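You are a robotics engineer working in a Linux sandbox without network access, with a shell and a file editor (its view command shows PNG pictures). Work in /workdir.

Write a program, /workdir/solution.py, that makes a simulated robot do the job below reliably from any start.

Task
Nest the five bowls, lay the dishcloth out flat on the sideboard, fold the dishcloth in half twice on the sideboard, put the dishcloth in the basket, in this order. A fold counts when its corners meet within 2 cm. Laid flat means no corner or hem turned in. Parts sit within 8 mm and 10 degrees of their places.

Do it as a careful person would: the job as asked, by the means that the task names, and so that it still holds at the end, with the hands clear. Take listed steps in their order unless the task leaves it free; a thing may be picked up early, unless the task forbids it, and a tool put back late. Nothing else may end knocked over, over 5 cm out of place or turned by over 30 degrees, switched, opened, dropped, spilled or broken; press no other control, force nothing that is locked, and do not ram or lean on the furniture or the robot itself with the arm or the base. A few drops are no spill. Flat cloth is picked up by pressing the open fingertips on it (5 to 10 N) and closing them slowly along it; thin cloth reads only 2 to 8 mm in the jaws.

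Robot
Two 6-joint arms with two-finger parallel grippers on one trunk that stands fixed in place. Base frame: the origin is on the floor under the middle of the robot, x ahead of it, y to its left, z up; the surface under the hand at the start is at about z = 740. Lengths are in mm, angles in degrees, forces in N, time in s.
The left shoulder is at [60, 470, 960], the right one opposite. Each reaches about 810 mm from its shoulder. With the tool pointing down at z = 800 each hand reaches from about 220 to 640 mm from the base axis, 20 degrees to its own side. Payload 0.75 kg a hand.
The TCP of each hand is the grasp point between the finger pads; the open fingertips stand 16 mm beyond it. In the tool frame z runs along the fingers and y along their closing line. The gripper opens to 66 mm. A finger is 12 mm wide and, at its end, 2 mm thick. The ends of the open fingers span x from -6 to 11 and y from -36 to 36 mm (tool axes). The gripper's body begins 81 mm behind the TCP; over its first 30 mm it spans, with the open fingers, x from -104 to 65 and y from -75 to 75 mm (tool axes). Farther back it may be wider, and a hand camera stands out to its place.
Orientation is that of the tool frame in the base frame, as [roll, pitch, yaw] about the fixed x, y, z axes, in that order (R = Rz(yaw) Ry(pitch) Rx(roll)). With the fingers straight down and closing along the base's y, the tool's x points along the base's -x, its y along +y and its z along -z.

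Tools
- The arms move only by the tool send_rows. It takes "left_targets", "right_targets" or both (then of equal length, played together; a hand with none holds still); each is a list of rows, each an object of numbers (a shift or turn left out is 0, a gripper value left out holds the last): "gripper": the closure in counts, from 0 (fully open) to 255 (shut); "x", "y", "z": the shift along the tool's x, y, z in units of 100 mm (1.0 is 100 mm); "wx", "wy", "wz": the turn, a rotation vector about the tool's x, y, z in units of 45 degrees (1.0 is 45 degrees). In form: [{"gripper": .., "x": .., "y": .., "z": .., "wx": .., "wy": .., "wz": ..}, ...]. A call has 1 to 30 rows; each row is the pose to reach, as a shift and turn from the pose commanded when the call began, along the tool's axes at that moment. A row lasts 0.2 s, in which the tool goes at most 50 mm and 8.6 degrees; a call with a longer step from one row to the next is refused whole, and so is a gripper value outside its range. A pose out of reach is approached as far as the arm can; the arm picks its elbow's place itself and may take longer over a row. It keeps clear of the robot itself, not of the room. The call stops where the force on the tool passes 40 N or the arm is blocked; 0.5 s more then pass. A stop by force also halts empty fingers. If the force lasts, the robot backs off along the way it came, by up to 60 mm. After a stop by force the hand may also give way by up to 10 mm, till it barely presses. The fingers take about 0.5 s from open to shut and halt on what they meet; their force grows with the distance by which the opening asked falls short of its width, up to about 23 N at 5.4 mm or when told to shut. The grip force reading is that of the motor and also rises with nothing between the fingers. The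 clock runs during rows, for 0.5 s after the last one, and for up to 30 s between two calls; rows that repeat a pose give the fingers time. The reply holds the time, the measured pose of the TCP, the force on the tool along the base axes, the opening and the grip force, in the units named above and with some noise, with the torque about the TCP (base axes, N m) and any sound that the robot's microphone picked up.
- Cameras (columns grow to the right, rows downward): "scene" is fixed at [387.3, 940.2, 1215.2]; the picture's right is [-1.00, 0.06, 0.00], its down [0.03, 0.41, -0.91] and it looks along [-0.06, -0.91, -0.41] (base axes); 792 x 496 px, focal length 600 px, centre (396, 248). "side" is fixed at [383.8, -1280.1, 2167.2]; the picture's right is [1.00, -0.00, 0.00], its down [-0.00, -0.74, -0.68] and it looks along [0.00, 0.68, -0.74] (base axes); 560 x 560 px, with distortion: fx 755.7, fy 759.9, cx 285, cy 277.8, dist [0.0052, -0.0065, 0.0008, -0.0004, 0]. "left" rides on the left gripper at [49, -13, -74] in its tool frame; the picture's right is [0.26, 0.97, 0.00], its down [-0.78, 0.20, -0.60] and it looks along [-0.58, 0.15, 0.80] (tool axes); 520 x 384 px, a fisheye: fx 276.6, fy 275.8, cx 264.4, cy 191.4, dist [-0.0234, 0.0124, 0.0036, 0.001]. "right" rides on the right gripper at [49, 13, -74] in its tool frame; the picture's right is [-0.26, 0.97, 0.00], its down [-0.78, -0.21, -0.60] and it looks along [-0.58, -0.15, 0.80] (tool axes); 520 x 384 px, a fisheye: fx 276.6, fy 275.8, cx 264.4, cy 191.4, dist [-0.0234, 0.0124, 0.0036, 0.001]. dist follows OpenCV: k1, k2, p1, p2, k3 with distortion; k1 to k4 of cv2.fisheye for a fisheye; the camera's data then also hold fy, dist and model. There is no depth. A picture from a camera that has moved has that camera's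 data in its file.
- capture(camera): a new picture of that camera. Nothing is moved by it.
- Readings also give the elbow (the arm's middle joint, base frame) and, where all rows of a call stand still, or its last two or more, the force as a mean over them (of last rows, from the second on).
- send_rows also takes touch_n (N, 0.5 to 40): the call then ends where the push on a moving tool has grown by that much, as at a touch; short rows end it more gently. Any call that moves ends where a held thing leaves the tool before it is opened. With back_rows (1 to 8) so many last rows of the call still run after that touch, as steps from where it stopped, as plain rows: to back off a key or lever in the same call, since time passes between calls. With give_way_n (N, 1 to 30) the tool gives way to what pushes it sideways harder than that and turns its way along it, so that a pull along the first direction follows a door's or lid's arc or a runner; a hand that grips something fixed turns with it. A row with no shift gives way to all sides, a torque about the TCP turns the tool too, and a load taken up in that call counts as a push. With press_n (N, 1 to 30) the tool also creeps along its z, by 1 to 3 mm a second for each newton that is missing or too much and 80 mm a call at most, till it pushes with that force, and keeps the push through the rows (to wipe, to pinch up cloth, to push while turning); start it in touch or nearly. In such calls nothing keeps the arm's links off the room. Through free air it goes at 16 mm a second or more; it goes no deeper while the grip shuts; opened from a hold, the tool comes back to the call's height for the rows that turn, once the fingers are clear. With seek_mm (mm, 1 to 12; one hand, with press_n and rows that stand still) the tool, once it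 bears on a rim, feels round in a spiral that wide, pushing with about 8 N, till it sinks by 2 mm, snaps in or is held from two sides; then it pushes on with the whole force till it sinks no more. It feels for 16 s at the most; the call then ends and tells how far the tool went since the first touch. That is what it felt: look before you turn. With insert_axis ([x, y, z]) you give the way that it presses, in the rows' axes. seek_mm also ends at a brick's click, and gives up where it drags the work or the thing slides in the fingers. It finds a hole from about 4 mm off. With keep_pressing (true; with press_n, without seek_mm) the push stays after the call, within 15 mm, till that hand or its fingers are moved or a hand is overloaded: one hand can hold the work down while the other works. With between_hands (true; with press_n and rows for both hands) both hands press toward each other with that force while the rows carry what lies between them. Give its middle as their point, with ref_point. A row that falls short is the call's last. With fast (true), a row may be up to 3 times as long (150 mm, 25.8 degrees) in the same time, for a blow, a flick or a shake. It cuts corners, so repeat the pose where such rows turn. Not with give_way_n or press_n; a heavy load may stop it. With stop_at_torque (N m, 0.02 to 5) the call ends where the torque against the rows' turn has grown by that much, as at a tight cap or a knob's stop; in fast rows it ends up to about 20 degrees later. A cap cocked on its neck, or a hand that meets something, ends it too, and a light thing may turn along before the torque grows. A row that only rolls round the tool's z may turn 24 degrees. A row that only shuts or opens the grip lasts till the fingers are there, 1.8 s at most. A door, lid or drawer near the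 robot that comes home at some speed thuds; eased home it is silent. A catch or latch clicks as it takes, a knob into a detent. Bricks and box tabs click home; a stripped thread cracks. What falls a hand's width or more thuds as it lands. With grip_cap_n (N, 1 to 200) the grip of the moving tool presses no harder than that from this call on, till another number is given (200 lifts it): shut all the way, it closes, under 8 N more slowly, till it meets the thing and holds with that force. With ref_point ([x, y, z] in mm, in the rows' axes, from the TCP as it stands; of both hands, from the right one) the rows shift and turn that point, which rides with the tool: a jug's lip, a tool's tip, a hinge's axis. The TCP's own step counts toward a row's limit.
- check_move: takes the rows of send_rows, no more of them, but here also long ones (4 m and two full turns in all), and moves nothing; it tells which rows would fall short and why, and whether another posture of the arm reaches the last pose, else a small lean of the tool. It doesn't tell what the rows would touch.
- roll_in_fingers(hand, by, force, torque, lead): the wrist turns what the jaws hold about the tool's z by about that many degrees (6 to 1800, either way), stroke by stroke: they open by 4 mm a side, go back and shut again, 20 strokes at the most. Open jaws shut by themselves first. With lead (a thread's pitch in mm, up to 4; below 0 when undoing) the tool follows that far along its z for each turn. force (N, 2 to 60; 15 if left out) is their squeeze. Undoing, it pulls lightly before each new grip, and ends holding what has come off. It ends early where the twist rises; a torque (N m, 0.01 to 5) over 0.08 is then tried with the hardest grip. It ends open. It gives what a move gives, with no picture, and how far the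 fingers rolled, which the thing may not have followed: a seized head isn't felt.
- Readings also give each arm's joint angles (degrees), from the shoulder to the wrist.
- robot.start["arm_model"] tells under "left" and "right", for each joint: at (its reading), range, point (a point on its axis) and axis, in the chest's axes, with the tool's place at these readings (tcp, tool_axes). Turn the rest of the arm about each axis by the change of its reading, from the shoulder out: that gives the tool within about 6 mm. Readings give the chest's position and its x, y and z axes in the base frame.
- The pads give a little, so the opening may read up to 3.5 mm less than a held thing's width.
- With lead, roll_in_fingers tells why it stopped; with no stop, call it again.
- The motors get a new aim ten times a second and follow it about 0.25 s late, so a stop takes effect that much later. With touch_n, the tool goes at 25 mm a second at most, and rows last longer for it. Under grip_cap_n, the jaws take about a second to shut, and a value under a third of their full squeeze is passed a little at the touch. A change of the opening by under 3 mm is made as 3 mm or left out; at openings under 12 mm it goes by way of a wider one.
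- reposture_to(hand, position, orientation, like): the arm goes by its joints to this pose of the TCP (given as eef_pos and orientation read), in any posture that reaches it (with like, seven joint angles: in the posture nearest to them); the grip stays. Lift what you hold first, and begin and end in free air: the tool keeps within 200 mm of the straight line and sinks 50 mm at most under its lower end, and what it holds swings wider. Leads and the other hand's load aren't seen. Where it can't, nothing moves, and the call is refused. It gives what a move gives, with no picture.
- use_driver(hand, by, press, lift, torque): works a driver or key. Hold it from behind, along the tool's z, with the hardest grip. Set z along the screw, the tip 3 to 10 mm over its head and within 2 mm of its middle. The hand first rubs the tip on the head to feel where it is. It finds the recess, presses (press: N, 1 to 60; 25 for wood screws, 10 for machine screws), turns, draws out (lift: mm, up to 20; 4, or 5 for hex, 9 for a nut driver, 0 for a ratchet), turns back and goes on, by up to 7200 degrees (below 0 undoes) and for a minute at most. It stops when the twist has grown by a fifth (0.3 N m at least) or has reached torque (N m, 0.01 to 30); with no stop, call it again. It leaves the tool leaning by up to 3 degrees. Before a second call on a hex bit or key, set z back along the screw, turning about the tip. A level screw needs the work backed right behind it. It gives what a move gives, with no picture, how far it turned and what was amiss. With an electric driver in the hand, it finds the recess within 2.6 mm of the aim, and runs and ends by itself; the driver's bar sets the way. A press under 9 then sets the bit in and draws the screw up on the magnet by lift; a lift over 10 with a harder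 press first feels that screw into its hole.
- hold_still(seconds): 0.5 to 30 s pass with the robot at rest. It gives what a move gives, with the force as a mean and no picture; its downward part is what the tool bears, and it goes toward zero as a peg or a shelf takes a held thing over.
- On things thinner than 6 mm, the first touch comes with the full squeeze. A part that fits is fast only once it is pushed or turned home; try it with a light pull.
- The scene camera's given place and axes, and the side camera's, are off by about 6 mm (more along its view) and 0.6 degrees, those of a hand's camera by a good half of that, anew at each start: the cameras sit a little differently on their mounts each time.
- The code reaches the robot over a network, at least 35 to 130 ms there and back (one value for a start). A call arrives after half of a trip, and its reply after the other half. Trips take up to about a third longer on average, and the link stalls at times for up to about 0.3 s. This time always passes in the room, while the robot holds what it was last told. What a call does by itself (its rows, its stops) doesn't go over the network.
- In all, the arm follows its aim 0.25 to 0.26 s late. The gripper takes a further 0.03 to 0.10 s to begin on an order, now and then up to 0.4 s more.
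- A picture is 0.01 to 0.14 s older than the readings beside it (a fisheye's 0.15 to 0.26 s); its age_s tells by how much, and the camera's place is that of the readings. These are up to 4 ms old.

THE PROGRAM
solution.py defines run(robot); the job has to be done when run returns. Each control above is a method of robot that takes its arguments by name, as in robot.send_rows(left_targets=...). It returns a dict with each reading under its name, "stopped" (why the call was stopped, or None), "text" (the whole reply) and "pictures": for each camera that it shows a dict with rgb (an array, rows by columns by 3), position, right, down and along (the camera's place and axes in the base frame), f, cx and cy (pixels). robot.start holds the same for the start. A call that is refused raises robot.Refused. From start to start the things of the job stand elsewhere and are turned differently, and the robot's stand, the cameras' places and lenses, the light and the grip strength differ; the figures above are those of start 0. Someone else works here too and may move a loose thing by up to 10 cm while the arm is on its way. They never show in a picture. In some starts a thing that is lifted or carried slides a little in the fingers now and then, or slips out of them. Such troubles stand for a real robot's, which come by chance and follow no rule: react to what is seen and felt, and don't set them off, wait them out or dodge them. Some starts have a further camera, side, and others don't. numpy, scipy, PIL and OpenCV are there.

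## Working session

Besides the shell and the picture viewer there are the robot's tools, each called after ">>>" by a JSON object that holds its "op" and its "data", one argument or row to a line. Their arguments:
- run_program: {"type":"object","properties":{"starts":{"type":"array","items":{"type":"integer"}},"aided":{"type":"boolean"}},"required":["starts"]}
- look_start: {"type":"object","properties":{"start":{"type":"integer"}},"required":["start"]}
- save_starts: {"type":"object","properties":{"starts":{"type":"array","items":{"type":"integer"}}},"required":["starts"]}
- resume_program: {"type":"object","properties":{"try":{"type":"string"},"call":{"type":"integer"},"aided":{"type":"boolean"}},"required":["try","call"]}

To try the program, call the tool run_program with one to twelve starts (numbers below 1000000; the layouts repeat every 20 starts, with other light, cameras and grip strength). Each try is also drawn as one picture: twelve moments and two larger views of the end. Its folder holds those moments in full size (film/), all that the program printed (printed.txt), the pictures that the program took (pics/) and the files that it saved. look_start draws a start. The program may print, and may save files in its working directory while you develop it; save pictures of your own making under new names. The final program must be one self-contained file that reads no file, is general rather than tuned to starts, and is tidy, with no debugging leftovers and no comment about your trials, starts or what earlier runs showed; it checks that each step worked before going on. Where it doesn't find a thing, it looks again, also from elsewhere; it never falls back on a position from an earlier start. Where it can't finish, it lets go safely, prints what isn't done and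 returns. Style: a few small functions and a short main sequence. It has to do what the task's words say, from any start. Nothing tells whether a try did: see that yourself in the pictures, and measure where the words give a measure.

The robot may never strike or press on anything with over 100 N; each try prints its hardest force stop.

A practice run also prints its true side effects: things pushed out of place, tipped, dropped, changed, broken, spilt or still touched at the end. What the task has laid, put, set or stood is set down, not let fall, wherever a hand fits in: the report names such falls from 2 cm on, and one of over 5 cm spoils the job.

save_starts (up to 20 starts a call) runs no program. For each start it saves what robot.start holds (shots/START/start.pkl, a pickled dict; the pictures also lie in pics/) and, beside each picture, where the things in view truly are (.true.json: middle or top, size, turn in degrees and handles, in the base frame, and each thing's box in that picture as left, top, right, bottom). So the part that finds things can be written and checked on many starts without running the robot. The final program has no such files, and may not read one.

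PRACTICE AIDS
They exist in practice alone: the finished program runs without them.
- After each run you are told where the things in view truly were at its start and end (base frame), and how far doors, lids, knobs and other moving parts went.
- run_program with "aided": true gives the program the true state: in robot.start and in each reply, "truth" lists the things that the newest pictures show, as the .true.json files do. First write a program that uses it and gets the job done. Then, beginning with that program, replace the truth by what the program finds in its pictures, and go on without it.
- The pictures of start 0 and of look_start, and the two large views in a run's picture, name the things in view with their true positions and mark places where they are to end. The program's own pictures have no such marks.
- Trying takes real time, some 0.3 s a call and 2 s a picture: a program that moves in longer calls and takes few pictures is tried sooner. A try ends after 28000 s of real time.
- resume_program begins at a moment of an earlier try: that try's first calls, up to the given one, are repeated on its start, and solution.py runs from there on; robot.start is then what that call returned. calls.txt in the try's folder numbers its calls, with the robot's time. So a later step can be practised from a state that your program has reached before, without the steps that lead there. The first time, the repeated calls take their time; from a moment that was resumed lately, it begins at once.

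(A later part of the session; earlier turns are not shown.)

```bash
cd /workdir && cat src/1_core.py src/5_cloth_view.py; cat dev/hook.py dev/n28.py dev/build.sh
```

```text
"""Nest five bowls, spread a dishcloth, fold it in half twice and lay it in the basket.

Lengths are in mm and angles in degrees, in the robot's base frame. The arms' readings are
off by several degrees, so they are first calibrated against what the hand cameras see.
"""
import cv2
import numpy as np
from scipy.spatial.transform import Rotation

TOP = 740.0                                   # height of the sideboard's top
UP = np.array([0.0, 0.0, 1.0])
OPEN = 66.0                                   # widest opening of the fingers
TIP = np.array([3.5, 0.0, 16.0])              # middle of the fingertips, tool frame
HAND = np.array([(x, side * y, z) for side in (-1, 1) for x, y, z in [   # the hand's outermost points
    (-106, 24, -92), (-106, 24, -140), (-37, 75, -65), (37, 75, -65), (-37, 75, -105), (37, 75, -105),
    (67, 28, -70), (-32, 55, -45), (32, 55, -45), (-40, 40, -210), (40, 40, -210)]], float)


class Unfinished(Exception):
    """A step of the job could not be done."""


class Mishap(Unfinished):
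    """A try at a step went wrong; it may be made again."""


# ---------------------------------------------------------------- geometry

def unit(v):
    return v / np.maximum(np.linalg.norm(v, axis=-1, keepdims=True), 1e-9)


def turn(vector):
    return Rotation.from_rotvec(vector, degrees=True).as_matrix()


def turn_vector(matrix):
    return Rotation.from_matrix(matrix).as_rotvec(degrees=True)


def level(heading):
    return np.array([np.cos(np.radians(heading)), np.sin(np.radians(heading)), 0.0])


def bearing(vector):
    return np.degrees(np.arctan2(vector[1], vector[0]))


def apart(a, b):
    """Distance between two points, seen from above."""
    return np.linalg.norm(a[:2] - b[:2])


def at(xy, height=0.0):
    """The point so high over the sideboard."""
    return np.array([xy[0], xy[1], TOP + height])


def pointing(yaw=0.0, lean=0.0, heading=0.0):
    """Tool axes: fingers down, turned by yaw, their tips then swung by lean toward heading."""
    return turn(lean * level(heading - 90)) @ turn(yaw * UP) @ np.diag([-1.0, 1.0, -1.0])


def fit(misses, expected, spread, scales, start=None):
    """Parameters that make the misses (pixels) small, outliers aside, and stay near the expected.

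    One Gauss-Newton step is made for each scale, the size of miss that still counts in full."""
    x = np.array(expected if start is None else start, float)
    stiffness = (3.0 / np.asarray(spread, float)) ** 2
    for scale in scales:
        here = misses(x)
        slopes = np.array([misses(x + step) - here for step in np.eye(len(x)) * 0.02]) / 0.02
        weighted = slopes / (1 + (here / scale) ** 2)
        x -= np.linalg.solve(weighted @ slopes.T + np.diag(stiffness),
                             weighted @ here + stiffness * (x - expected))
    return x


# ---------------------------------------------------------------- arms

class Arm:
    """One arm. Poses are (fingertip point, tool axes), corrected by the calibration."""
    JOINTS = [0, 1, 3, 4, 5, 6]
    FRICTION = np.array([0.12, 0.95, 0.35, 0.12, 0.17, 0.12])     # each joint's dead band
    GIVE = np.array([0.33, 0.36, 0.2, 0.5, 0.15, 0.8])            # its yield, degrees per N m
    asked = OPEN                                                  # the opening last asked for

    def __init__(self, name, start):
        model = start["arm_model"][name]
        chest, axes = np.array(start["chest position"]), np.array(start["chest axes"])
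        self.name, self.side = name, 1 if name == "left" else -1
        self.zero, self.range = (np.array(model[key])[self.JOINTS] for key in ("at", "range"))
        self.points = chest + np.array(model["point"])[self.JOINTS] @ axes
        self.axes = unit(np.array(model["axis"])[self.JOINTS] @ axes)
        self.tool = (chest + model["tcp"] @ axes,
                     Rotation.from_matrix((model["tool_axes"] @ axes).T).as_matrix())
        self.offset = np.zeros(6)             # true joint angles less their readings
        self.read(start)
        self.rebase()
        tcp, axes, _ = self.chain(self.joints)
        picture = start["pictures"][name]
        lens = np.array([picture[key] for key in ("right", "down", "along")]).T
        self.mount = ((picture["position"] - tcp) @ axes,
                      Rotation.from_matrix(axes.T @ lens).as_matrix())

    def chain(self, joints):
        """TCP, tool axes and Jacobian at these joint angles."""
        spin, shift, points, axes = np.eye(3), np.zeros(3), [], []
        turns = turn(self.axes * (joints - self.zero)[:, None])
        for step, point, axis in zip(turns, self.points, self.axes):
            points.append(spin @ point + shift)
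            axes.append(spin @ axis)
            shift, spin = shift + spin @ (point - step @ point), spin @ step
        tcp, axes = spin @ self.tool[0] + shift, np.array(axes)
        jacobian = np.vstack([np.radians(np.cross(axes, tcp - points)).T, 3 * axes.T])
        return tcp, spin @ self.tool[1], jacobian

    def solve(self, tcp, axes, joints):
        """Joint angles near the given ones for a pose of the TCP, or None."""
        for _ in range(30):
            here, now, jacobian = self.chain(joints)
            miss = np.r_[tcp - here, 3 * turn_vector(axes @ now.T)]
            if np.linalg.norm(miss) < 0.03:
                return joints
            step = np.linalg.solve(jacobian.T @ jacobian + 0.01 * np.eye(6), jacobian.T @ miss)
            joints = joints + step / max(1.0, abs(step).max() / 25)
        return None

    def joints_for(self, pose, near):
        """Readings at which the fingertips truly have this pose, or None."""
        joints = self.solve(pose[0] - pose[1] @ TIP, pose[1], near + self.offset)
        return None if joints is None else joints - self.offset

    def pose_at(self, joints):
        tcp, axes, _ = self.chain(joints + self.offset)
        return tcp + axes @ TIP, axes

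    def posture(self, pose):
        """Readings for a pose with the elbow up and the wrist not wound round, or None."""
        swing = -self.side * bearing(pose[0] - self.points[0])
        yaw = bearing(np.cross(pose[1][:, 1], UP))
        joints = self.joints_for(pose, np.array([swing, 30, 80, 0, 65, swing + self.side * yaw]))
        return None if joints is None else (joints + 180) % 360 - 180

    def ease(self, pose):
        """Degrees to spare in a pose before a joint limit, a stretched elbow or a straight wrist."""
        joints = self.posture(pose)
        if joints is None:
            return -90.0
        limits = np.r_[joints - self.range[:, 0], self.range[:, 1] - joints].min()
        return min(limits - 3, joints[2] - 28, joints[4] - 12)

    def read(self, reply):
        axes = Rotation.from_euler("xyz", reply[self.name + "_orientation"], degrees=True)
        joints = np.array(reply[self.name + "_joint angles"])[self.JOINTS]
        exact = self.solve(np.array(reply[self.name + "_eef_pos"]), axes.as_matrix(), joints)
        self.joints = joints if exact is None else exact
        self.width, self.squeeze = reply[self.name + "_width"], reply[self.name + "_gripper_force"]
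        self.force = np.array(reply[self.name + "_force"])
        shoulder = self.chain(self.joints)[2][:, 1]
        torque = np.degrees(shoulder[:3]) @ self.force + 1000 * shoulder[3:] / 3 @ reply[self.name + "_moment"]
        self.load = torque / np.degrees(shoulder[2])      # upward force, as the shoulder feels it

    def rebase(self):
        """Take the present readings as the command, as the robot does after a stop."""
        self.aim = self.command = self.joints
        self.lead = np.zeros(6)               # slack taken up in the way each joint last moved
        self.sag = np.zeros(6)                # what the command needs beyond the aim

    @property
    def pose(self):
        return self.pose_at(self.joints)

    @property
    def holding(self):
        return self.asked == 0 and 0.8 < self.width < 16

    @property
    def goal(self):
        return self.pose_at(self.aim)

    def commands_along(self, poses, press):
        """Joint commands that lead through the poses, bearing down with a force, slack taken up."""
        aim, lead, commands = self.aim, self.lead, []
        for pose in poses:
            joints = self.joints_for(pose, aim)
            if joints is None:
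                raise Unfinished(f"the {self.name} hand cannot reach {pose[0].round()}")
            aim, lead = joints, np.clip(lead + 5 * (joints - aim), -self.FRICTION, self.FRICTION)
            torque = -press * np.degrees(self.chain(aim)[2][2]) / 1000 if press else 0.0
            commands.append(aim + lead + self.sag + self.GIVE * torque)
        return commands, aim, lead

    def row(self, base, command):
        """The row that takes the arm from one joint command to another."""
        (tcp0, axes0, _), (tcp, axes, _) = self.chain(base), self.chain(command)
        return np.r_[(tcp - tcp0) @ axes0 / 100, turn_vector(axes0.T @ axes) / 45]


def between(start, end, share):
    return (start[0] + share * (end[0] - start[0]),
            turn(share * turn_vector(end[1] @ start[1].T)) @ start[1])


def shifted(pose, shift):
    return pose[0] + shift, pose[1]


class Body:
    """Both arms, the link to the robot and what is known of the sideboard."""

    def __init__(self, robot):
        self.robot = robot
        self.left, self.right = Arm("left", robot.start), Arm("right", robot.start)
        self.arms = (self.left, self.right)
        self.front = self.wall = None         # x of the top's front and back edges
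        self.bowls = bowl_set()
        self.slipped = False                  # whether the last call ended as something left the fingers

    def send(self, commands, grip=None, **options):
        """Play joint commands {arm: [...]}, with openings per row; False if the robot stopped."""
        trail = {arm: [arm.command] for arm in commands}
        widths = []
        for index in range(len(next(iter(commands.values())))):
            steps = [arm.row(trail[arm][-1], commands[arm][index]) for arm in commands]
            parts = int(max(max(np.linalg.norm(s[:3]) / 0.46, np.linalg.norm(s[3:]) / 0.18)
                            for s in steps)) + 1
            for arm in commands:
                trail[arm] += list(np.linspace(trail[arm][-1], commands[arm][index], parts + 1)[1:])
            widths += [None if grip is None else grip[index]] * parts
        for first in range(0, len(widths), 30):
            targets = {}
            for arm in commands:
                rows = []
                for command, width in zip(trail[arm][first + 1:first + 31], widths[first:]):
                    row = arm.row(trail[arm][first], command).tolist()
                    rows.append(dict(zip(("x", "y", "z", "wx", "wy", "wz"), row)))
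                    if width is not None:
                        rows[-1]["gripper"], arm.asked = float(255 * (1 - width / OPEN)), width
                targets[arm.name + "_targets"] = rows
                arm.command = command
            reply = self.robot.send_rows(**targets, **options)
            for arm in self.arms:
                arm.read(reply)
            self.slipped = "held thing left" in (reply["stopped"] or "")
            if reply["stopped"] or "out of reach" in reply["text"]:
                for arm in commands:
                    arm.rebase()
                return False
        return True

    def move(self, routes, speed=180.0, width=None, rest=1, press=0.0, **options):
        """Take arms through their poses {arm: [...]} in step; False if the robot stopped."""
        trails = {arm: [arm.goal] for arm in routes}
        for index in range(len(next(iter(routes.values())))):
            legs = [(trails[arm][-1], routes[arm][index]) for arm in routes]
            rows = int(max(max(np.linalg.norm(b[0] - a[0]) / (0.2 * speed),
                               np.linalg.norm(turn_vector(b[1] @ a[1].T)) / 7) for a, b in legs)) + 1
            for arm, (start, end) in zip(routes, legs):
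                trails[arm] += [between(start, end, k / rows) for k in range(1, rows + 1)]
        plans = {arm: arm.commands_along(trail[1:] + trail[-1:] * rest, press)
                 for arm, trail in trails.items()}
        commands = {arm: plan[0] for arm, plan in plans.items()}
        for arm, plan in plans.items():
            arm.aim, arm.lead = plan[1:]
        count = len(next(iter(commands.values())))
        return self.send(commands, None if width is None else [width] * count, **options)

    def go(self, routes, tolerance=None, **how):
        """Move through free air and, with a tolerance, correct until the readings are within it."""
        if not (self.move(routes, **how) or self.slipped and self.move({arm: routes[arm][-1:] for arm in routes}, **how)):
            raise Mishap("an arm was stopped on its way")
        for _ in range(5 if tolerance else 0):
            off = [arm for arm in routes if np.linalg.norm(arm.pose[0] - arm.goal[0]) > tolerance]
            if not off:
                break
            for arm in off:
                miss = arm.aim - arm.joints
                arm.lead = np.where(abs(miss) > 0.1, np.sign(miss) * arm.FRICTION, arm.lead)
                arm.sag = np.clip(arm.sag + miss * (abs(miss) > 0.1), -2, 2)
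            self.send({arm: [arm.aim + arm.lead + arm.sag] * 2 for arm in off})

    def fingers(self, arms, width, rows=1):
        """Bring the fingers to an opening, over so many rows."""
        widths = np.linspace(max(arm.width for arm in arms), width, rows + 1)[1:]
        return self.send({arm: [arm.command] * rows for arm in arms}, list(widths))

    def tighten(self, arms):
        """Give fingers that have halted early, on cloth that yields, a new order to shut."""
        for arm in arms:
            for _ in range(3):
                if arm.squeeze < 8:
                    self.send({arm: [arm.command] * 2}, [3.3 if arm.width > 4 else 0, 0])

    def room(self, pose):
        """How far the hand stays from the wall and from the robot's stand."""
        depth = pose[0][0] + (HAND - TIP) @ pose[1][0]
        return min(self.wall - depth.max(), depth.min() - self.front + 50)

    def clears(self, pose):
        """Whether the hand stays well over the sideboard and the nest of bowls."""
        points = pose[0] + (HAND - TIP) @ pose[1].T
        near = np.linalg.norm((points - self.bowls[0].place)[:, :2], axis=1) < 80
        return (points[:, 2] > TOP + 10 + 50 * near).all()

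    def park_pose(self, arm):
        return at((340, 400 * arm.side), 210), pointing()

    def begin(self, arm):
        """Go to the rest pose by an absolute move, so that the command is known from here on."""
        tip, axes = self.park_pose(arm)
        angles = Rotation.from_matrix(axes).as_euler("xyz", degrees=True)
        reply = self.robot.reposture_to(hand=arm.name, position=(tip - axes @ TIP).tolist(),
                                        orientation=angles.tolist())
        arm.read(reply)
        arm.rebase()
        arm.aim = arm.command = arm.joints_for((tip, axes), arm.joints)

    def look(self, arm):
        picture = self.robot.capture(camera=arm.name)["pictures"][arm.name]
        return View(picture, arm)


# ---------------------------------------------------------------- seeing the cloth and the basket

LENGTH, BREADTH = 360.0, 280.0                # of the cloth
BASKET = np.array([271.0, 221.0, 43.0])       # its rim's length, breadth and height
CHECK = 20.0                                  # side of the cloth's checks; it creases along their borders


def nearest_border(view, point, heading):
    """The border between checks that passes a point most closely, across a heading; None if unclear."""
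    along, aside = np.meshgrid(np.arange(-40, 40.0), np.arange(-14, 15.0, 2))
    hidden = view.hidden().astype(np.float32)
    redness = np.log((view.rgb[..., 0] + 5) / (view.rgb[..., 1] + 5))
    best = 0.0
    for slant in np.arange(-0.3, 0.31, 0.06):
        pixels = view.pixels(point + (along + slant * aside)[..., None] * level(heading)
                             + aside[..., None] * level(heading + 90))
        weight = (1 - sample(hidden, pixels)) * np.cos(along * np.pi / 82)
        values = sample(redness, pixels)
        values -= (values * weight).sum(1, keepdims=True) / (weight.sum(1, keepdims=True) + 1e-6)
        wave = (values * weight * np.exp(1j * np.pi * along / CHECK)).sum()
        clarity = abs(wave) / np.sqrt((values ** 2 * weight).sum() * weight.sum() + 1e-6)
        if clarity > best:
            best, offset = clarity, (np.angle(wave) / np.pi * CHECK) % CHECK - CHECK / 2
    return point + offset * level(heading) if best > 0.4 else None


class Plan:
    """A view laid out on a level over the sideboard, a pixel to the mm, and the cloth in it."""
    LOW, SIZE = np.array([200, -560]), (480, 1000)

    def __init__(self, view, body, height=3.0, red=0.36):
        self.view, self.height = view, height
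        xy = np.moveaxis(np.indices(self.SIZE), 0, -1) + self.LOW
        pixels = view.pixels(np.dstack([xy, np.full(self.SIZE, TOP + height)]))
        self.seen = sample((~view.hidden()).astype(np.float32), pixels) > 0.9
        logs = np.log(sample(view.rgb, pixels) + 4)
        self.redness, self.warmth = logs[..., 0] - logs[..., 1], logs[..., 1] - logs[..., 2]
        board = self.seen & (xy[..., 0] > body.front + 3) & (xy[..., 0] < body.wall - 3)
        for bowl_height in (0, 50):
            spots = xy + (view.eye[:2] - xy) * (bowl_height - height) / (view.eye[2] - TOP - height)
            board &= np.linalg.norm(spots - body.bowls[0].place[:2], axis=-1) > 62
        checks = shrink(board & (self.redness - self.warmth > red), 2)
        self.cloth = np.zeros(self.SIZE, bool)
        if checks.sum() > 300:
            cool = board & (self.warmth < np.median(self.warmth[checks]) + 0.12)
            near = cv2.distanceTransform((~checks).astype(np.uint8), cv2.DIST_L2, 3) < 42
            _, labels = cv2.connectedComponents(grow(shrink(cool & near, 2), 2).astype(np.uint8))
            self.cloth = (np.bincount(labels[checks], minlength=labels.max() + 1) > 200)[labels] & (labels > 0)
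        self.dyed = self.cloth & grow(shrink(self.redness - self.warmth > 0.07, 2), 2)
        self.points, self.checks = (np.argwhere(mask) + self.LOW for mask in (self.cloth, self.dyed))

    def probe(self, image, points):
        return sample(image.astype(np.float32), np.atleast_2d(points[..., :2] - self.LOW)[..., ::-1])

    def shows(self, point):
        """Whether all is in view for some way round a point."""
        return self.probe(shrink(self.seen, 8), point[None, None]).item() > 0.5

    def edge(self, point, heading):
        """Where the cloth's red and pink checks end on the way from a point of it toward a heading."""
        along, aside = np.meshgrid(np.arange(0, 220.0), np.arange(-20, 21.0, 2))
        band = point + along[..., None] * level(heading) + aside[..., None] * level(heading + 90)
        dyed = self.probe(self.dyed, band) > 0.5
        return point + (np.percentile((dyed * along).max(1), 75) + 1.5) * level(heading)

    def corner(self, heading):
        """The cloth's outermost point toward a heading."""
        reach = self.points @ level(heading)[:2]
        return at(self.points[reach > reach.max() - 2].mean(0) + 2 * level(heading)[:2], self.height)

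    def square_corner(self, heading):
        """The middle of a stack of corners toward a heading: near where the edges beside it would meet."""
        out, sides = level(heading), [level(heading + turn) for turn in (-45, 45)]
        outermost = self.checks[np.argmax(self.checks @ out[:2])]
        near = self.checks[np.linalg.norm(self.checks - outermost, axis=1) < 55]
        meeting = at(sum(np.percentile(near @ side[:2], 99.5) * side for side in sides), self.height)
        return meeting + min((self.corner(heading) - meeting) @ out + 2, 0) * out

    def left_corner(self):
        """The far corner of the cloth's left end, whatever lies more to the right."""
        self.points = self.points[self.points[:, 1] > self.points[:, 1].max() - 40]
        return self.corner(45)

    def basket(self):
        """Middle and heading of the basket, whose wicker is yellower than the wood; None if not seen."""
        yellowness = cv2.GaussianBlur(self.warmth - self.redness, (0, 0), 1.5)
        bare = self.seen & ~grow(self.cloth, 4)
        wood, wicker = np.percentile(yellowness[bare & (self.warmth > 0.25)], (15, 90))
        votes = np.clip(3 * (yellowness - wood) / (wicker - wood + 1e-6) - 1.3, -1, 1) * bare
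        best, found = 0.3, None
        for heading in range(-20, 21, 2):
            outline = cv2.boxPoints(((150, 170), tuple(BASKET[1::-1]), -heading)) * 16
            stencil = cv2.fillPoly(np.zeros((340, 300), np.float32), [outline.astype(np.int32)], 1, shift=4)
            scores = cv2.matchTemplate(votes.astype(np.float32), stencil / stencil.sum(), cv2.TM_CCORR)
            if scores.max() > best:
                best = scores.max()
                found = at(self.LOW + np.unravel_index(scores.argmax(), scores.shape) + (170, 150)), heading
        return found


def find_cloth(body, first=(410, -50)):
    """A plan that shows the cloth, from over a first place or else from the sideboard's ends."""
    for arm, xy in ((body.right, first), (body.left, (410, 150)), (body.right, (410, -280))):
        plan = Plan(overlook(body, arm, at(xy), 360), body)
        if len(plan.points) > 5000:
            return plan
    raise Unfinished("the dishcloth was not found")


def see_corner(body, heading, guess):
    """The cloth's corner toward a heading, looked at from over it, and the plan that shows it."""
    for _ in range(4):
        plan = Plan(overlook(body, body.left if heading > 0 else body.right, guess, 260), body)
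        corner = (plan if len(plan.points) > 2000 else find_cloth(body)).corner(heading)
        trace("corner", heading, guess[:2].round(), corner[:2].round(), plan.shows(corner), truly(body, corner))
        if plan.shows(corner) and apart(corner, guess) < 70:
            return corner, plan
        guess = corner
    raise Mishap("a corner of the dishcloth could not be seen")


def check_fold(plan, size):
    """Middle of the folded cloth in a plan and heading of its long side, if its outline has the size that it should."""
    if len(plan.checks) < 4000:
        raise Mishap("the folded dishcloth is not where it was laid")
    middle, sides, angle = cv2.minAreaRect(plan.checks.astype(np.float32))
    trace("OUTLINE", np.round(middle), np.round(sides), round(angle), len(plan.points), truly())
    if abs(np.sort(sides) - size).max() > 45:
        raise Mishap("a fold did not come out even")
    return at(middle), angle + 90 * (sides[0] < sides[1])


def find_basket(body):
    """Middle and heading of the basket, looked at from over it."""
    point = at((440, -330))
    for other in (at((440, -220)), at((380, -400)), at((500, -330)), point):
        found = Plan(overlook(body, body.right, point - [25, 0, 0], 310), body, BASKET[2]).basket()
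        trace("basket", found)
        if found and apart(found[0], point) < 50:
            return found
        point = found[0] if found else other
    raise Unfinished("the basket was not found")



# ---- development hook
import pickle, os, sys, traceback, time, re
_LOG=[]; _T=[0.0]; _B=[0]; _TR=open('trace.txt','w'); _TAP=[None]; _VIEWS=[]; _CMD=[]
np.set_printoptions(linewidth=200,suppress=True)
def trace(*a): a=(str(a[0]),)+a[1:]; print('%.0f #%d'%(_T[0],len(_LOG)+_B[0]),re.sub(r'np\.(?:float|int)\d+\(([^)]*)\)',r'\1',' '.join(map(str,a))),file=_TR,flush=True); a[0] in V.get('shots',()) and _TAP[0].capture(camera='scene')
class Tap:
    def __init__(s,robot): s.robot=robot; s.start=robot.start; s.Refused=robot.Refused; s.truth=robot.start.get('truth'); _TAP[0]=s; s.cloth=None
    def __getattr__(s,n):
        def f(**k):
            r=getattr(s.robot,n)(**k)
            _T[0]=r.get('t',_T[0]); s.truth=r.get('truth',s.truth)
            s.cloth=next((t for t in s.truth or [] if t['name']=='dishcloth'),s.cloth)
            _LOG.append((n,{a:b for a,b in k.items() if 'targets' not in a},{a:b for a,b in r.items() if a!='pictures'}))
            if r.get('stopped') or n!='capture':
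                extra=[l for l in r['text'].split('\n') if not l.startswith(('t:','left_','right_','chest')) and 'joints allow' not in l and not l.startswith('stops so far') and 'mean' not in l]
                if extra: trace('!!',n,' | '.join(extra)[:200])
            return r
        return f
def truly(body=None,point=None):
    t=_TAP[0].cloth
    if t is None: return ''
    T=np.array(t['own_corners'])
    if point is not None:
        i=np.linalg.norm(T[:,:2]-point[:2],axis=1).argmin(); return 'err%d %s'%(i,(point-T[i])[:2].round().astype(int).tolist())
    spread=max(np.linalg.norm(p-q) for p in T for q in T); I=lambda x:np.round(x).astype(int).tolist()
    if spread<90: s='SPREAD %.1f at %s %s'%(spread,I(T.mean(0)),I(T-T.mean(0)))
    elif max(np.linalg.norm(T[3]-T[0]),np.linalg.norm(T[2]-T[1]))<90: s='GAPS %s %s NL %s NR %s'%(I(T[3]-T[0]),I(T[2]-T[1]),I(T[0]),I(T[1]))
    else: s=str(I(T))
    return '| %s top %d open %.2f'%(s,t['top_z'],t['lies_open'])
_look=Body.look
def _look2(self,arm):
    v=_look(self,arm); _VIEWS.append((len(_LOG),arm.name,v.joints,v.width,v.eye,v.axes,v.tool)); return v
Body.look=_look2
def scene(body): body.robot.capture(camera='scene')
def checkpoint(body,name,*things):
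    st=dict(call=len(_LOG)+_B[0],arms=[dict(a.__dict__) for a in body.arms],front=body.front,wall=body.wall,bowls=[b.place for b in body.bowls],things=things)
    pickle.dump(st,open(name+'.pkl','wb')); trace('checkpoint',name,truly())
def restore(robot,path):
    st=pickle.load(open(path,'rb')); body=Body.__new__(Body); body.robot=robot
    body.arms=tuple(Arm.__new__(Arm) for _ in range(2)); body.left,body.right=body.arms
    for a,d in zip(body.arms,st['arms']): a.__dict__.update(d)
    body.front,body.wall=st['front'],st['wall']; _B[0]=st['call']; body.bowls=bowl_set()
    for b,p in zip(body.bowls,st['bowls']): b.place=p
    return body,st['things']
_send=Body.send
def _send2(self,commands,grip=None,**o):
    r=_send(self,commands,grip,**o)
    for a in commands: _CMD.append((len(_LOG)+_B[0],a.name,a.command,a.aim,a.joints,a.force,a.width))
    return r
Body.send=_send2
main=run
def run(robot):
    try:
        vary(robot); main(Tap(robot))
    except Exception:
        trace(traceback.format_exc()[-900:]); print(traceback.format_exc()[-300:])
    pickle.dump((_LOG,_VIEWS),open('log.pkl','wb')); pickle.dump(_CMD,open('cmd.pkl','wb'))
def lot(robot,n): return int(robot.start['pictures']['scene']['rgb'].astype(int).sum())%n if 'scene' in robot.start.get('pictures',{}) else 0
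V={}
def here(): return int(os.getcwd().split('start')[-1].split('_')[0].split('/')[0])
def resumed(robot,batch,name):
    trace(os.getcwd(),time.time()); return restore(robot,'/workdir/runs/%s_start%d/%s.pkl'%(batch,here(),name))
def true_corners(): return np.array(_TAP[0].cloth['own_corners']) if _TAP[0].cloth else np.zeros((4,3))
def vary(robot):
    k=here(); s=k%2
    V.update(lift=[(48,-34,143,52,-2),(48,-34,137,52,-9)][k//2%2],inset=[13,13,10][k%3],dz=-3,taut=6,deep=[21,19][k//4%2],free=[14,24][k//3%2],dab=18,s=s,
      back=[((-42,132,68,38,0),(0,112,52,38,-3),(32,86,38,40,0,478)),((-38,135,68,38,0),(6,116,52,38,-3),(40,87,38,40,0,478))][s],hover=[(50,60),(56,63)][s])
    trace('V',dict(h=V['lift'][2],**{a:V[a] for a in ('inset','s','deep','free')}))
#!/bin/sh
cd /workdir; cat src/[1-8]_*.py dev/hook.py dev/$1 > solution.py; python3 -m py_compile solution.py; python3 -m pyflakes solution.py 2>/dev/null | grep -v "imported but\|redefinition"; date
```

```bash
cd /workdir && cat src/2_ways.py src/4_bowls.py; cat dev/row.py
```

```text
# ---------------------------------------------------------------- ways of the hands

def travel(body, arm, pose, clearance=75.0, **how):
    """Go to a pose by a way on which the fingertips keep a height over the sideboard."""
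    start, end = [(at(p, max(p[2] - TOP, clearance)), axes) for p, axes in (arm.goal, pose)]
    route = [start] if start[0][2] > arm.goal[0][2] + 1 else []
    joints = arm.posture(pose)
    if joints is not None and abs(joints - arm.aim)[5] > 80:
        for share in (1 / 3, 2 / 3):
            route.append((between(start, end, share)[0], arm.pose_at(arm.aim + share * (joints - arm.aim))[1]))
    route += [end] if end[0][2] > pose[0][2] + 1 else []
    body.go({arm: route + [pose]}, **how)


def make_way(body, arm, point):
    """Take the other hand off to its own side, if it is near a point that this one is going to."""
    other = body.right if arm is body.left else body.left
    if (other.goal[0][1] - point[1]) * other.side < 230:
        aside = np.clip(point[1] + 300 * other.side, -420, 420)
        travel(body, other, (at((340, aside), 150), pointing()), rest=0)


def overlook(body, arm, point, distance=230):
    """A view of a point from as nearly straight above as the arm allows."""
    make_way(body, arm, point)
    sight = np.array([-0.33, 0.08 * arm.side, 0.94])
    away = bearing(point - arm.points[0])
    for lean, heading in ((-16, 0), (-8, 0), (0, 0), (10, away), (20, away), (30, away), (40, away)):
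        axes = pointing(0, lean, heading)
        pose = point - axes @ (distance * sight + arm.mount[0] - TIP), axes
        if arm.ease(pose) > 8 and body.room(pose) > 15:
            break
    travel(body, arm, pose, rest=2, width=OPEN)
    return body.look(arm)


def carry(body, stations, speed=70, tolerance=None):
    """Take what the hands hold through the stations, each a pose for every hand."""
    for station in stations:
        routes = {arm: [pose] for arm, pose in station.items()}
        for _ in range(3):
            arrived = body.move(routes, speed, rest=int(station is stations[-1]))
            if not all(arm.holding for arm in station):
                raise Mishap("the fingers lost their hold")
            if arrived:
                break
        else:
            raise Mishap("an arm was stopped on its way")
    if tolerance:
        body.go(routes, tolerance=tolerance)


def let_go(body, arms):
    """Set down whatever these hands hold, open them and raise them clear."""
    holding = [arm for arm in arms if arm.holding]
    if holding:
        body.move({arm: [(at(arm.pose[0], 18), arm.pose[1])] for arm in holding}, speed=60, touch_n=10)
        body.fingers(holding, 18)
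    body.move({arm: [(at(arm.pose[0], max(85, arm.pose[0][2] - TOP)), arm.pose[1])] for arm in arms}, speed=70)
    body.fingers(arms, OPEN)


# ---------------------------------------------------------------- nesting the bowls

BITE = 11.0                                   # how far the fingertips go down a bowl's wall
CARRY = 62.0                                  # height of a carried bowl's foot: over all the rims
NARROWING = np.geomspace(12, 0.8, 10)
WATCH = at((380, -90), 170), pointing(90, 32, 90)     # from here the right hand sees the bowls
NEST_Y = 368.0                                # with the nest this far left, the cloth can be spread


def find_bowl(view, bowl, bowls, within=130):
    """Update the bowl's place from a view; False if it does not show there, standing upright."""
    return any(fit_bowl(view, bowl, bowls, within, paler) for paler in (0, 0.08, 0.2))


def fit_bowl(view, bowl, bowls, within, paler):
    """Fit the bowl's outline to the patch of its colour, which gloss may make so much paler."""
    sights, weights = bowl.sightings(view, bowls, within, paler)
    if len(sights) < 18:
        return False
    height = bowl.place[2] - TOP
    middle = view.on_level(bowl.blob(view, within, paler).mean(0), height + 0.7 * bowl.height)
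    best, best_count = None, 0
    for start in (bowl.place, middle):
        xy = fit(lambda xy: bowl.misses(view, sights, at(xy, height)) * weights,
                 start[:2], (60, 60), NARROWING)
        count = (abs(bowl.misses(view, sights, at(xy, height))) < 2.5).sum()
        if count > best_count:
            best, best_count = xy, count
    span = bowl.rim / np.linalg.norm(middle - view.eye) * view.focal[0]
    if best_count < max(0.45 * len(sights), 0.4 * span):
        return False
    bowl.place = at(best, height)
    return True


def search_bowl(body, bowl):
    """Look for a bowl from over its last place, then from over other parts of the sideboard."""
    bowl.place = at(bowl.place)
    for point in (bowl.place, at((400, 330)), at((520, 300)), at((480, 150)), at((360, 150))):
        view = overlook(body, body.left, point + 25 * UP, 270)
        for other in body.bowls:
            if other is not bowl and other.place[2] == TOP:
                find_bowl(view, other, body.bowls)
        if find_bowl(view, bowl, body.bowls, 250):
            return
    raise Unfinished(f"the {bowl.name} bowl was not found standing upright")


def rim_grip(bowl, foot, side, flip, lean):
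    """Pose of the fingers astride the bowl's wall, at the heading that side names."""
    out = level(side)
    down, across = -unit(UP + bowl.flare * out), flip * unit(out - bowl.flare * UP)
    axes = np.column_stack([np.cross(across, down), across, down]) @ turn([0, lean, 0])
    return foot + UP * (bowl.height - BITE) + out * (bowl.rim - 1.3 - bowl.flare * BITE), axes


def grip_cost(body, bowl, foot, side, flip, lean):
    """How awkward a grip is for the left arm."""
    pose = rim_grip(bowl, foot, side, flip, lean)
    facing = abs(bearing(-pose[1][:, 0]))
    if body.room(pose) < 8 or facing > 125:
        return np.inf
    ease = min(body.left.ease(pose), body.left.ease(shifted(pose, CARRY * UP)))
    return (np.inf if ease < 0 else max(0, 25 - ease) + max(0, 30 - body.room(pose))
            + 0.2 * abs(lean) + 0.02 * facing)


def plan_grip(body, bowl):
    """Choose a grip (side, flip, lean) that suits both the bowl's place and the nest's."""
    def crowding(side):
        finger = bowl.place + level(side) * (bowl.rim + 12)
        gap = min(apart(other.place, finger) - other.rim for other in body.bowls if other is not bowl)
        return 3 * max(0, 22 - gap)

    plans, sides = [], range(0, 360, 15)
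    for flip in (-1, 1):
        for lean in (0, -12, 12, -24, 24):
            puts = np.array([grip_cost(body, bowl, body.bowls[0].place, side, flip, lean) for side in sides])
            for side in sides:
                cost = grip_cost(body, bowl, bowl.place, side, flip, lean) + crowding(side)
                plans.append((cost + (puts + swing_cost(np.array(sides) - side)).min(), side, flip, lean))
    if not np.isfinite(min(plans)[0]):
        raise Unfinished(f"the {bowl.name} bowl is out of reach")
    return min(plans)[1:]


def swing_cost(degrees):
    swing = abs((degrees + 180) % 360 - 180)
    return np.where(swing <= 90, 0.05 * swing, np.inf)


def pick_bowl(body, bowl):
    """Line up over a bowl, take it by its rim and lift it; the grip that holds it."""
    arm = body.left
    for _ in range(5):
        planned, grip = bowl.place, plan_grip(body, bowl)
        lift = UP * (68 + BITE - bowl.height)
        travel(body, arm, shifted(rim_grip(bowl, planned, *grip), lift), width=OPEN, tolerance=2.5, rest=2)
        if not find_bowl(body.look(arm), bowl, body.bowls):
            search_bowl(body, bowl)
        elif apart(bowl.place, planned) < 12:
            break
        trace("MOVED", bowl.name, planned.round(), bowl.place.round())
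    else:
        raise Unfinished(f"the {bowl.name} bowl could not be lined up")
    trace("pick", bowl.name, bowl.place.round(1), (bowl.place - planned).round(1), grip)
    pose = rim_grip(bowl, bowl.place, *grip)
    body.fingers([arm], 22)
    body.go({arm: [shifted(pose, 22 * unit(UP + bowl.flare * level(grip[0]))), pose]}, speed=70, tolerance=1.2)
    body.fingers([arm], 0, rows=4)
    carry(body, [{arm: shifted(pose, CARRY * UP)}], speed=90)
    return grip


def follow_nest(body, view):
    """If a view shows that the nest has been moved, note its new place and return True."""
    base = body.bowls[0]
    before = base.place
    if not find_bowl(view, base, body.bowls) or apart(base.place, before) < 10:
        trace("watch", (base.place - before).round(1))
        base.place = before
        return False
    trace("NEST MOVED", before.round(), base.place.round())
    for bowl in body.bowls[1:]:
        if bowl.place[2] > TOP:
            bowl.place = bowl.place + base.place - before
    return True


def lower_into_nest(body, bowl, grip):
    """Carry the held bowl over the nest, which the other hand's camera watches, and set it in."""
    arm, base, host = body.left, body.bowls[0], body.bowls[body.bowls.index(bowl) - 1]
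    for _ in range(4):
        put = min(range(0, 360, 15), key=lambda side: (
            grip_cost(body, bowl, base.place, side, *grip[1:]) + swing_cost(side - grip[0])))
        carry(body, [{arm: rim_grip(bowl, at(base.place, CARRY), put, *grip[1:])}], speed=130, tolerance=2)
        if not follow_nest(body, body.look(body.right)):
            break
    middle, seat = (host.place + base.place) / 2 + level(put), base.height - bowl.height
    carry(body, [{arm: rim_grip(bowl, at(middle, seat + 26), put, *grip[1:])}], speed=80, tolerance=1.2)
    trace("held", bowl.name, 11)
    body.go({arm: [rim_grip(bowl, at(middle, seat + 11), put, *grip[1:])]}, speed=40)
    body.fingers([arm], 8, rows=3)
    body.go({arm: [shifted(arm.goal, 22 * unit(UP + bowl.flare * level(put)))]}, speed=60, rest=0)


def is_nested(body, bowl):
    """Look whether the bowl sits upright in the middle of the nest."""
    base, before = body.bowls[0], bowl.place
    for distance in (190, 250):
        view = overlook(body, body.left, at(base.place, 50), distance)
        bowl.place = at(base.place, base.height - bowl.height)
        if find_bowl(view, bowl, body.bowls, 60) and apart(bowl.place, base.place) < 9:
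            trace("nested", bowl.name, (bowl.place - base.place).round(1))
            return True
        trace("NOT NESTED", bowl.name, (bowl.place - base.place).round(1))
        bowl.place = before
        follow_nest(body, view)
    return False


def nest_bowls(body):
    for bowl in body.bowls[1:]:
        for _ in range(4):
            try:
                travel(body, body.right, WATCH, rest=0)
                lower_into_nest(body, bowl, pick_bowl(body, bowl))
            except Mishap as why:
                trace("MISHAP", why)
                bowl.place = at(body.left.pose[0])
                let_go(body, [body.left])
            if is_nested(body, bowl):
                break
            search_bowl(body, bowl)
        else:
            raise Unfinished(f"the {bowl.name} bowl could not be nested")


def make_room(body):
    """Push the nest to the left, cradled between the open fingertips, till the cloth has room."""
    arm, base = body.left, body.bowls[0]

    def cradle(foot_y, height):
        return at((base.place[0], foot_y - 44), height), pointing(90, 24, 90)

    for _ in range(3):
        if base.place[1] > NEST_Y - 18:
            return
        travel(body, arm, cradle(base.place[1] - 22, 75), width=OPEN, rest=2)
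        if follow_nest(body, body.look(arm)):
            continue
        body.go({arm: [cradle(base.place[1] - 16, 18)]}, speed=70, tolerance=2)
        body.go({arm: [cradle(NEST_Y, 18)]}, speed=40, rest=2)
        body.go({arm: [cradle(NEST_Y - 20, 22), cradle(NEST_Y - 25, 80)]}, speed=70)
        view = overlook(body, arm, at((base.place[0], NEST_Y), 50), 250)
        for bowl in body.bowls:
            bowl.place = np.array([bowl.place[0], NEST_Y, bowl.place[2]])
        follow_nest(body, view)
    raise Unfinished("the nest could not be pushed aside to make room for the cloth")


import re,glob,sys
keys=sys.argv[1].split(',')
for r in sorted(sum([glob.glob('runs/%s_start*'%b) for b in sys.argv[2:]],[])):
    t=open(r+'/trace.txt').read(); v=re.search(r' V (.*)',t); out=[re.sub(r"'\w+': |[{} ]",'',v[1]) if v else '']
    if 'checkpoint flat' not in t: print(r[5:],'no flat'); continue
    t=t[t.index('checkpoint flat'):]
    for k in keys:
        k,_,w=k.partition(':'); n=0
        if k[-1].isdigit() and not k.startswith('fold'): k,n=k[:-1],int(k[-1])
        ms=re.findall(r'#\d+ (?:checkpoint )?'+k+r' (.*)',t)
        if len(ms)<=n: out.append('-'); continue
        m=ms[n]; g=re.search(r'GAPS \[(.*?), (.*?), .*?\] \[(.*?), (.*?), .*?\] NL \[(.*?), (.*?), .*?\] NR \[(.*?), (.*?), (.*?)\]',m); s=re.search(r'SPREAD (\S+) at \S+ \S+ \S+ (\[\[.*\]\])',m)
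        if w=='t': x=m.split('|')[0].replace(' ','')
        elif g: x={'':'(%s,%s|%s,%s)'%g.groups()[:4],'L':'(%s,%s)'%g.groups()[:2],'R':'(%s,%s)'%g.groups()[2:4],'N':'(%s,%s|NR %s,%s)'%(g.groups()[2:4]+g.groups()[6:8])}.get(w,'(%s,%s|%s,%s)'%g.groups()[:4])
        elif s: x=s[1]+(' '+' '.join('%d,%d'%tuple(c[:2]) for c in eval(s[2])) if w=='c' else '')
        else: x='?'
        out.append(k[:3]+x)
    print(r[5:8],r[-3:],*out)
```

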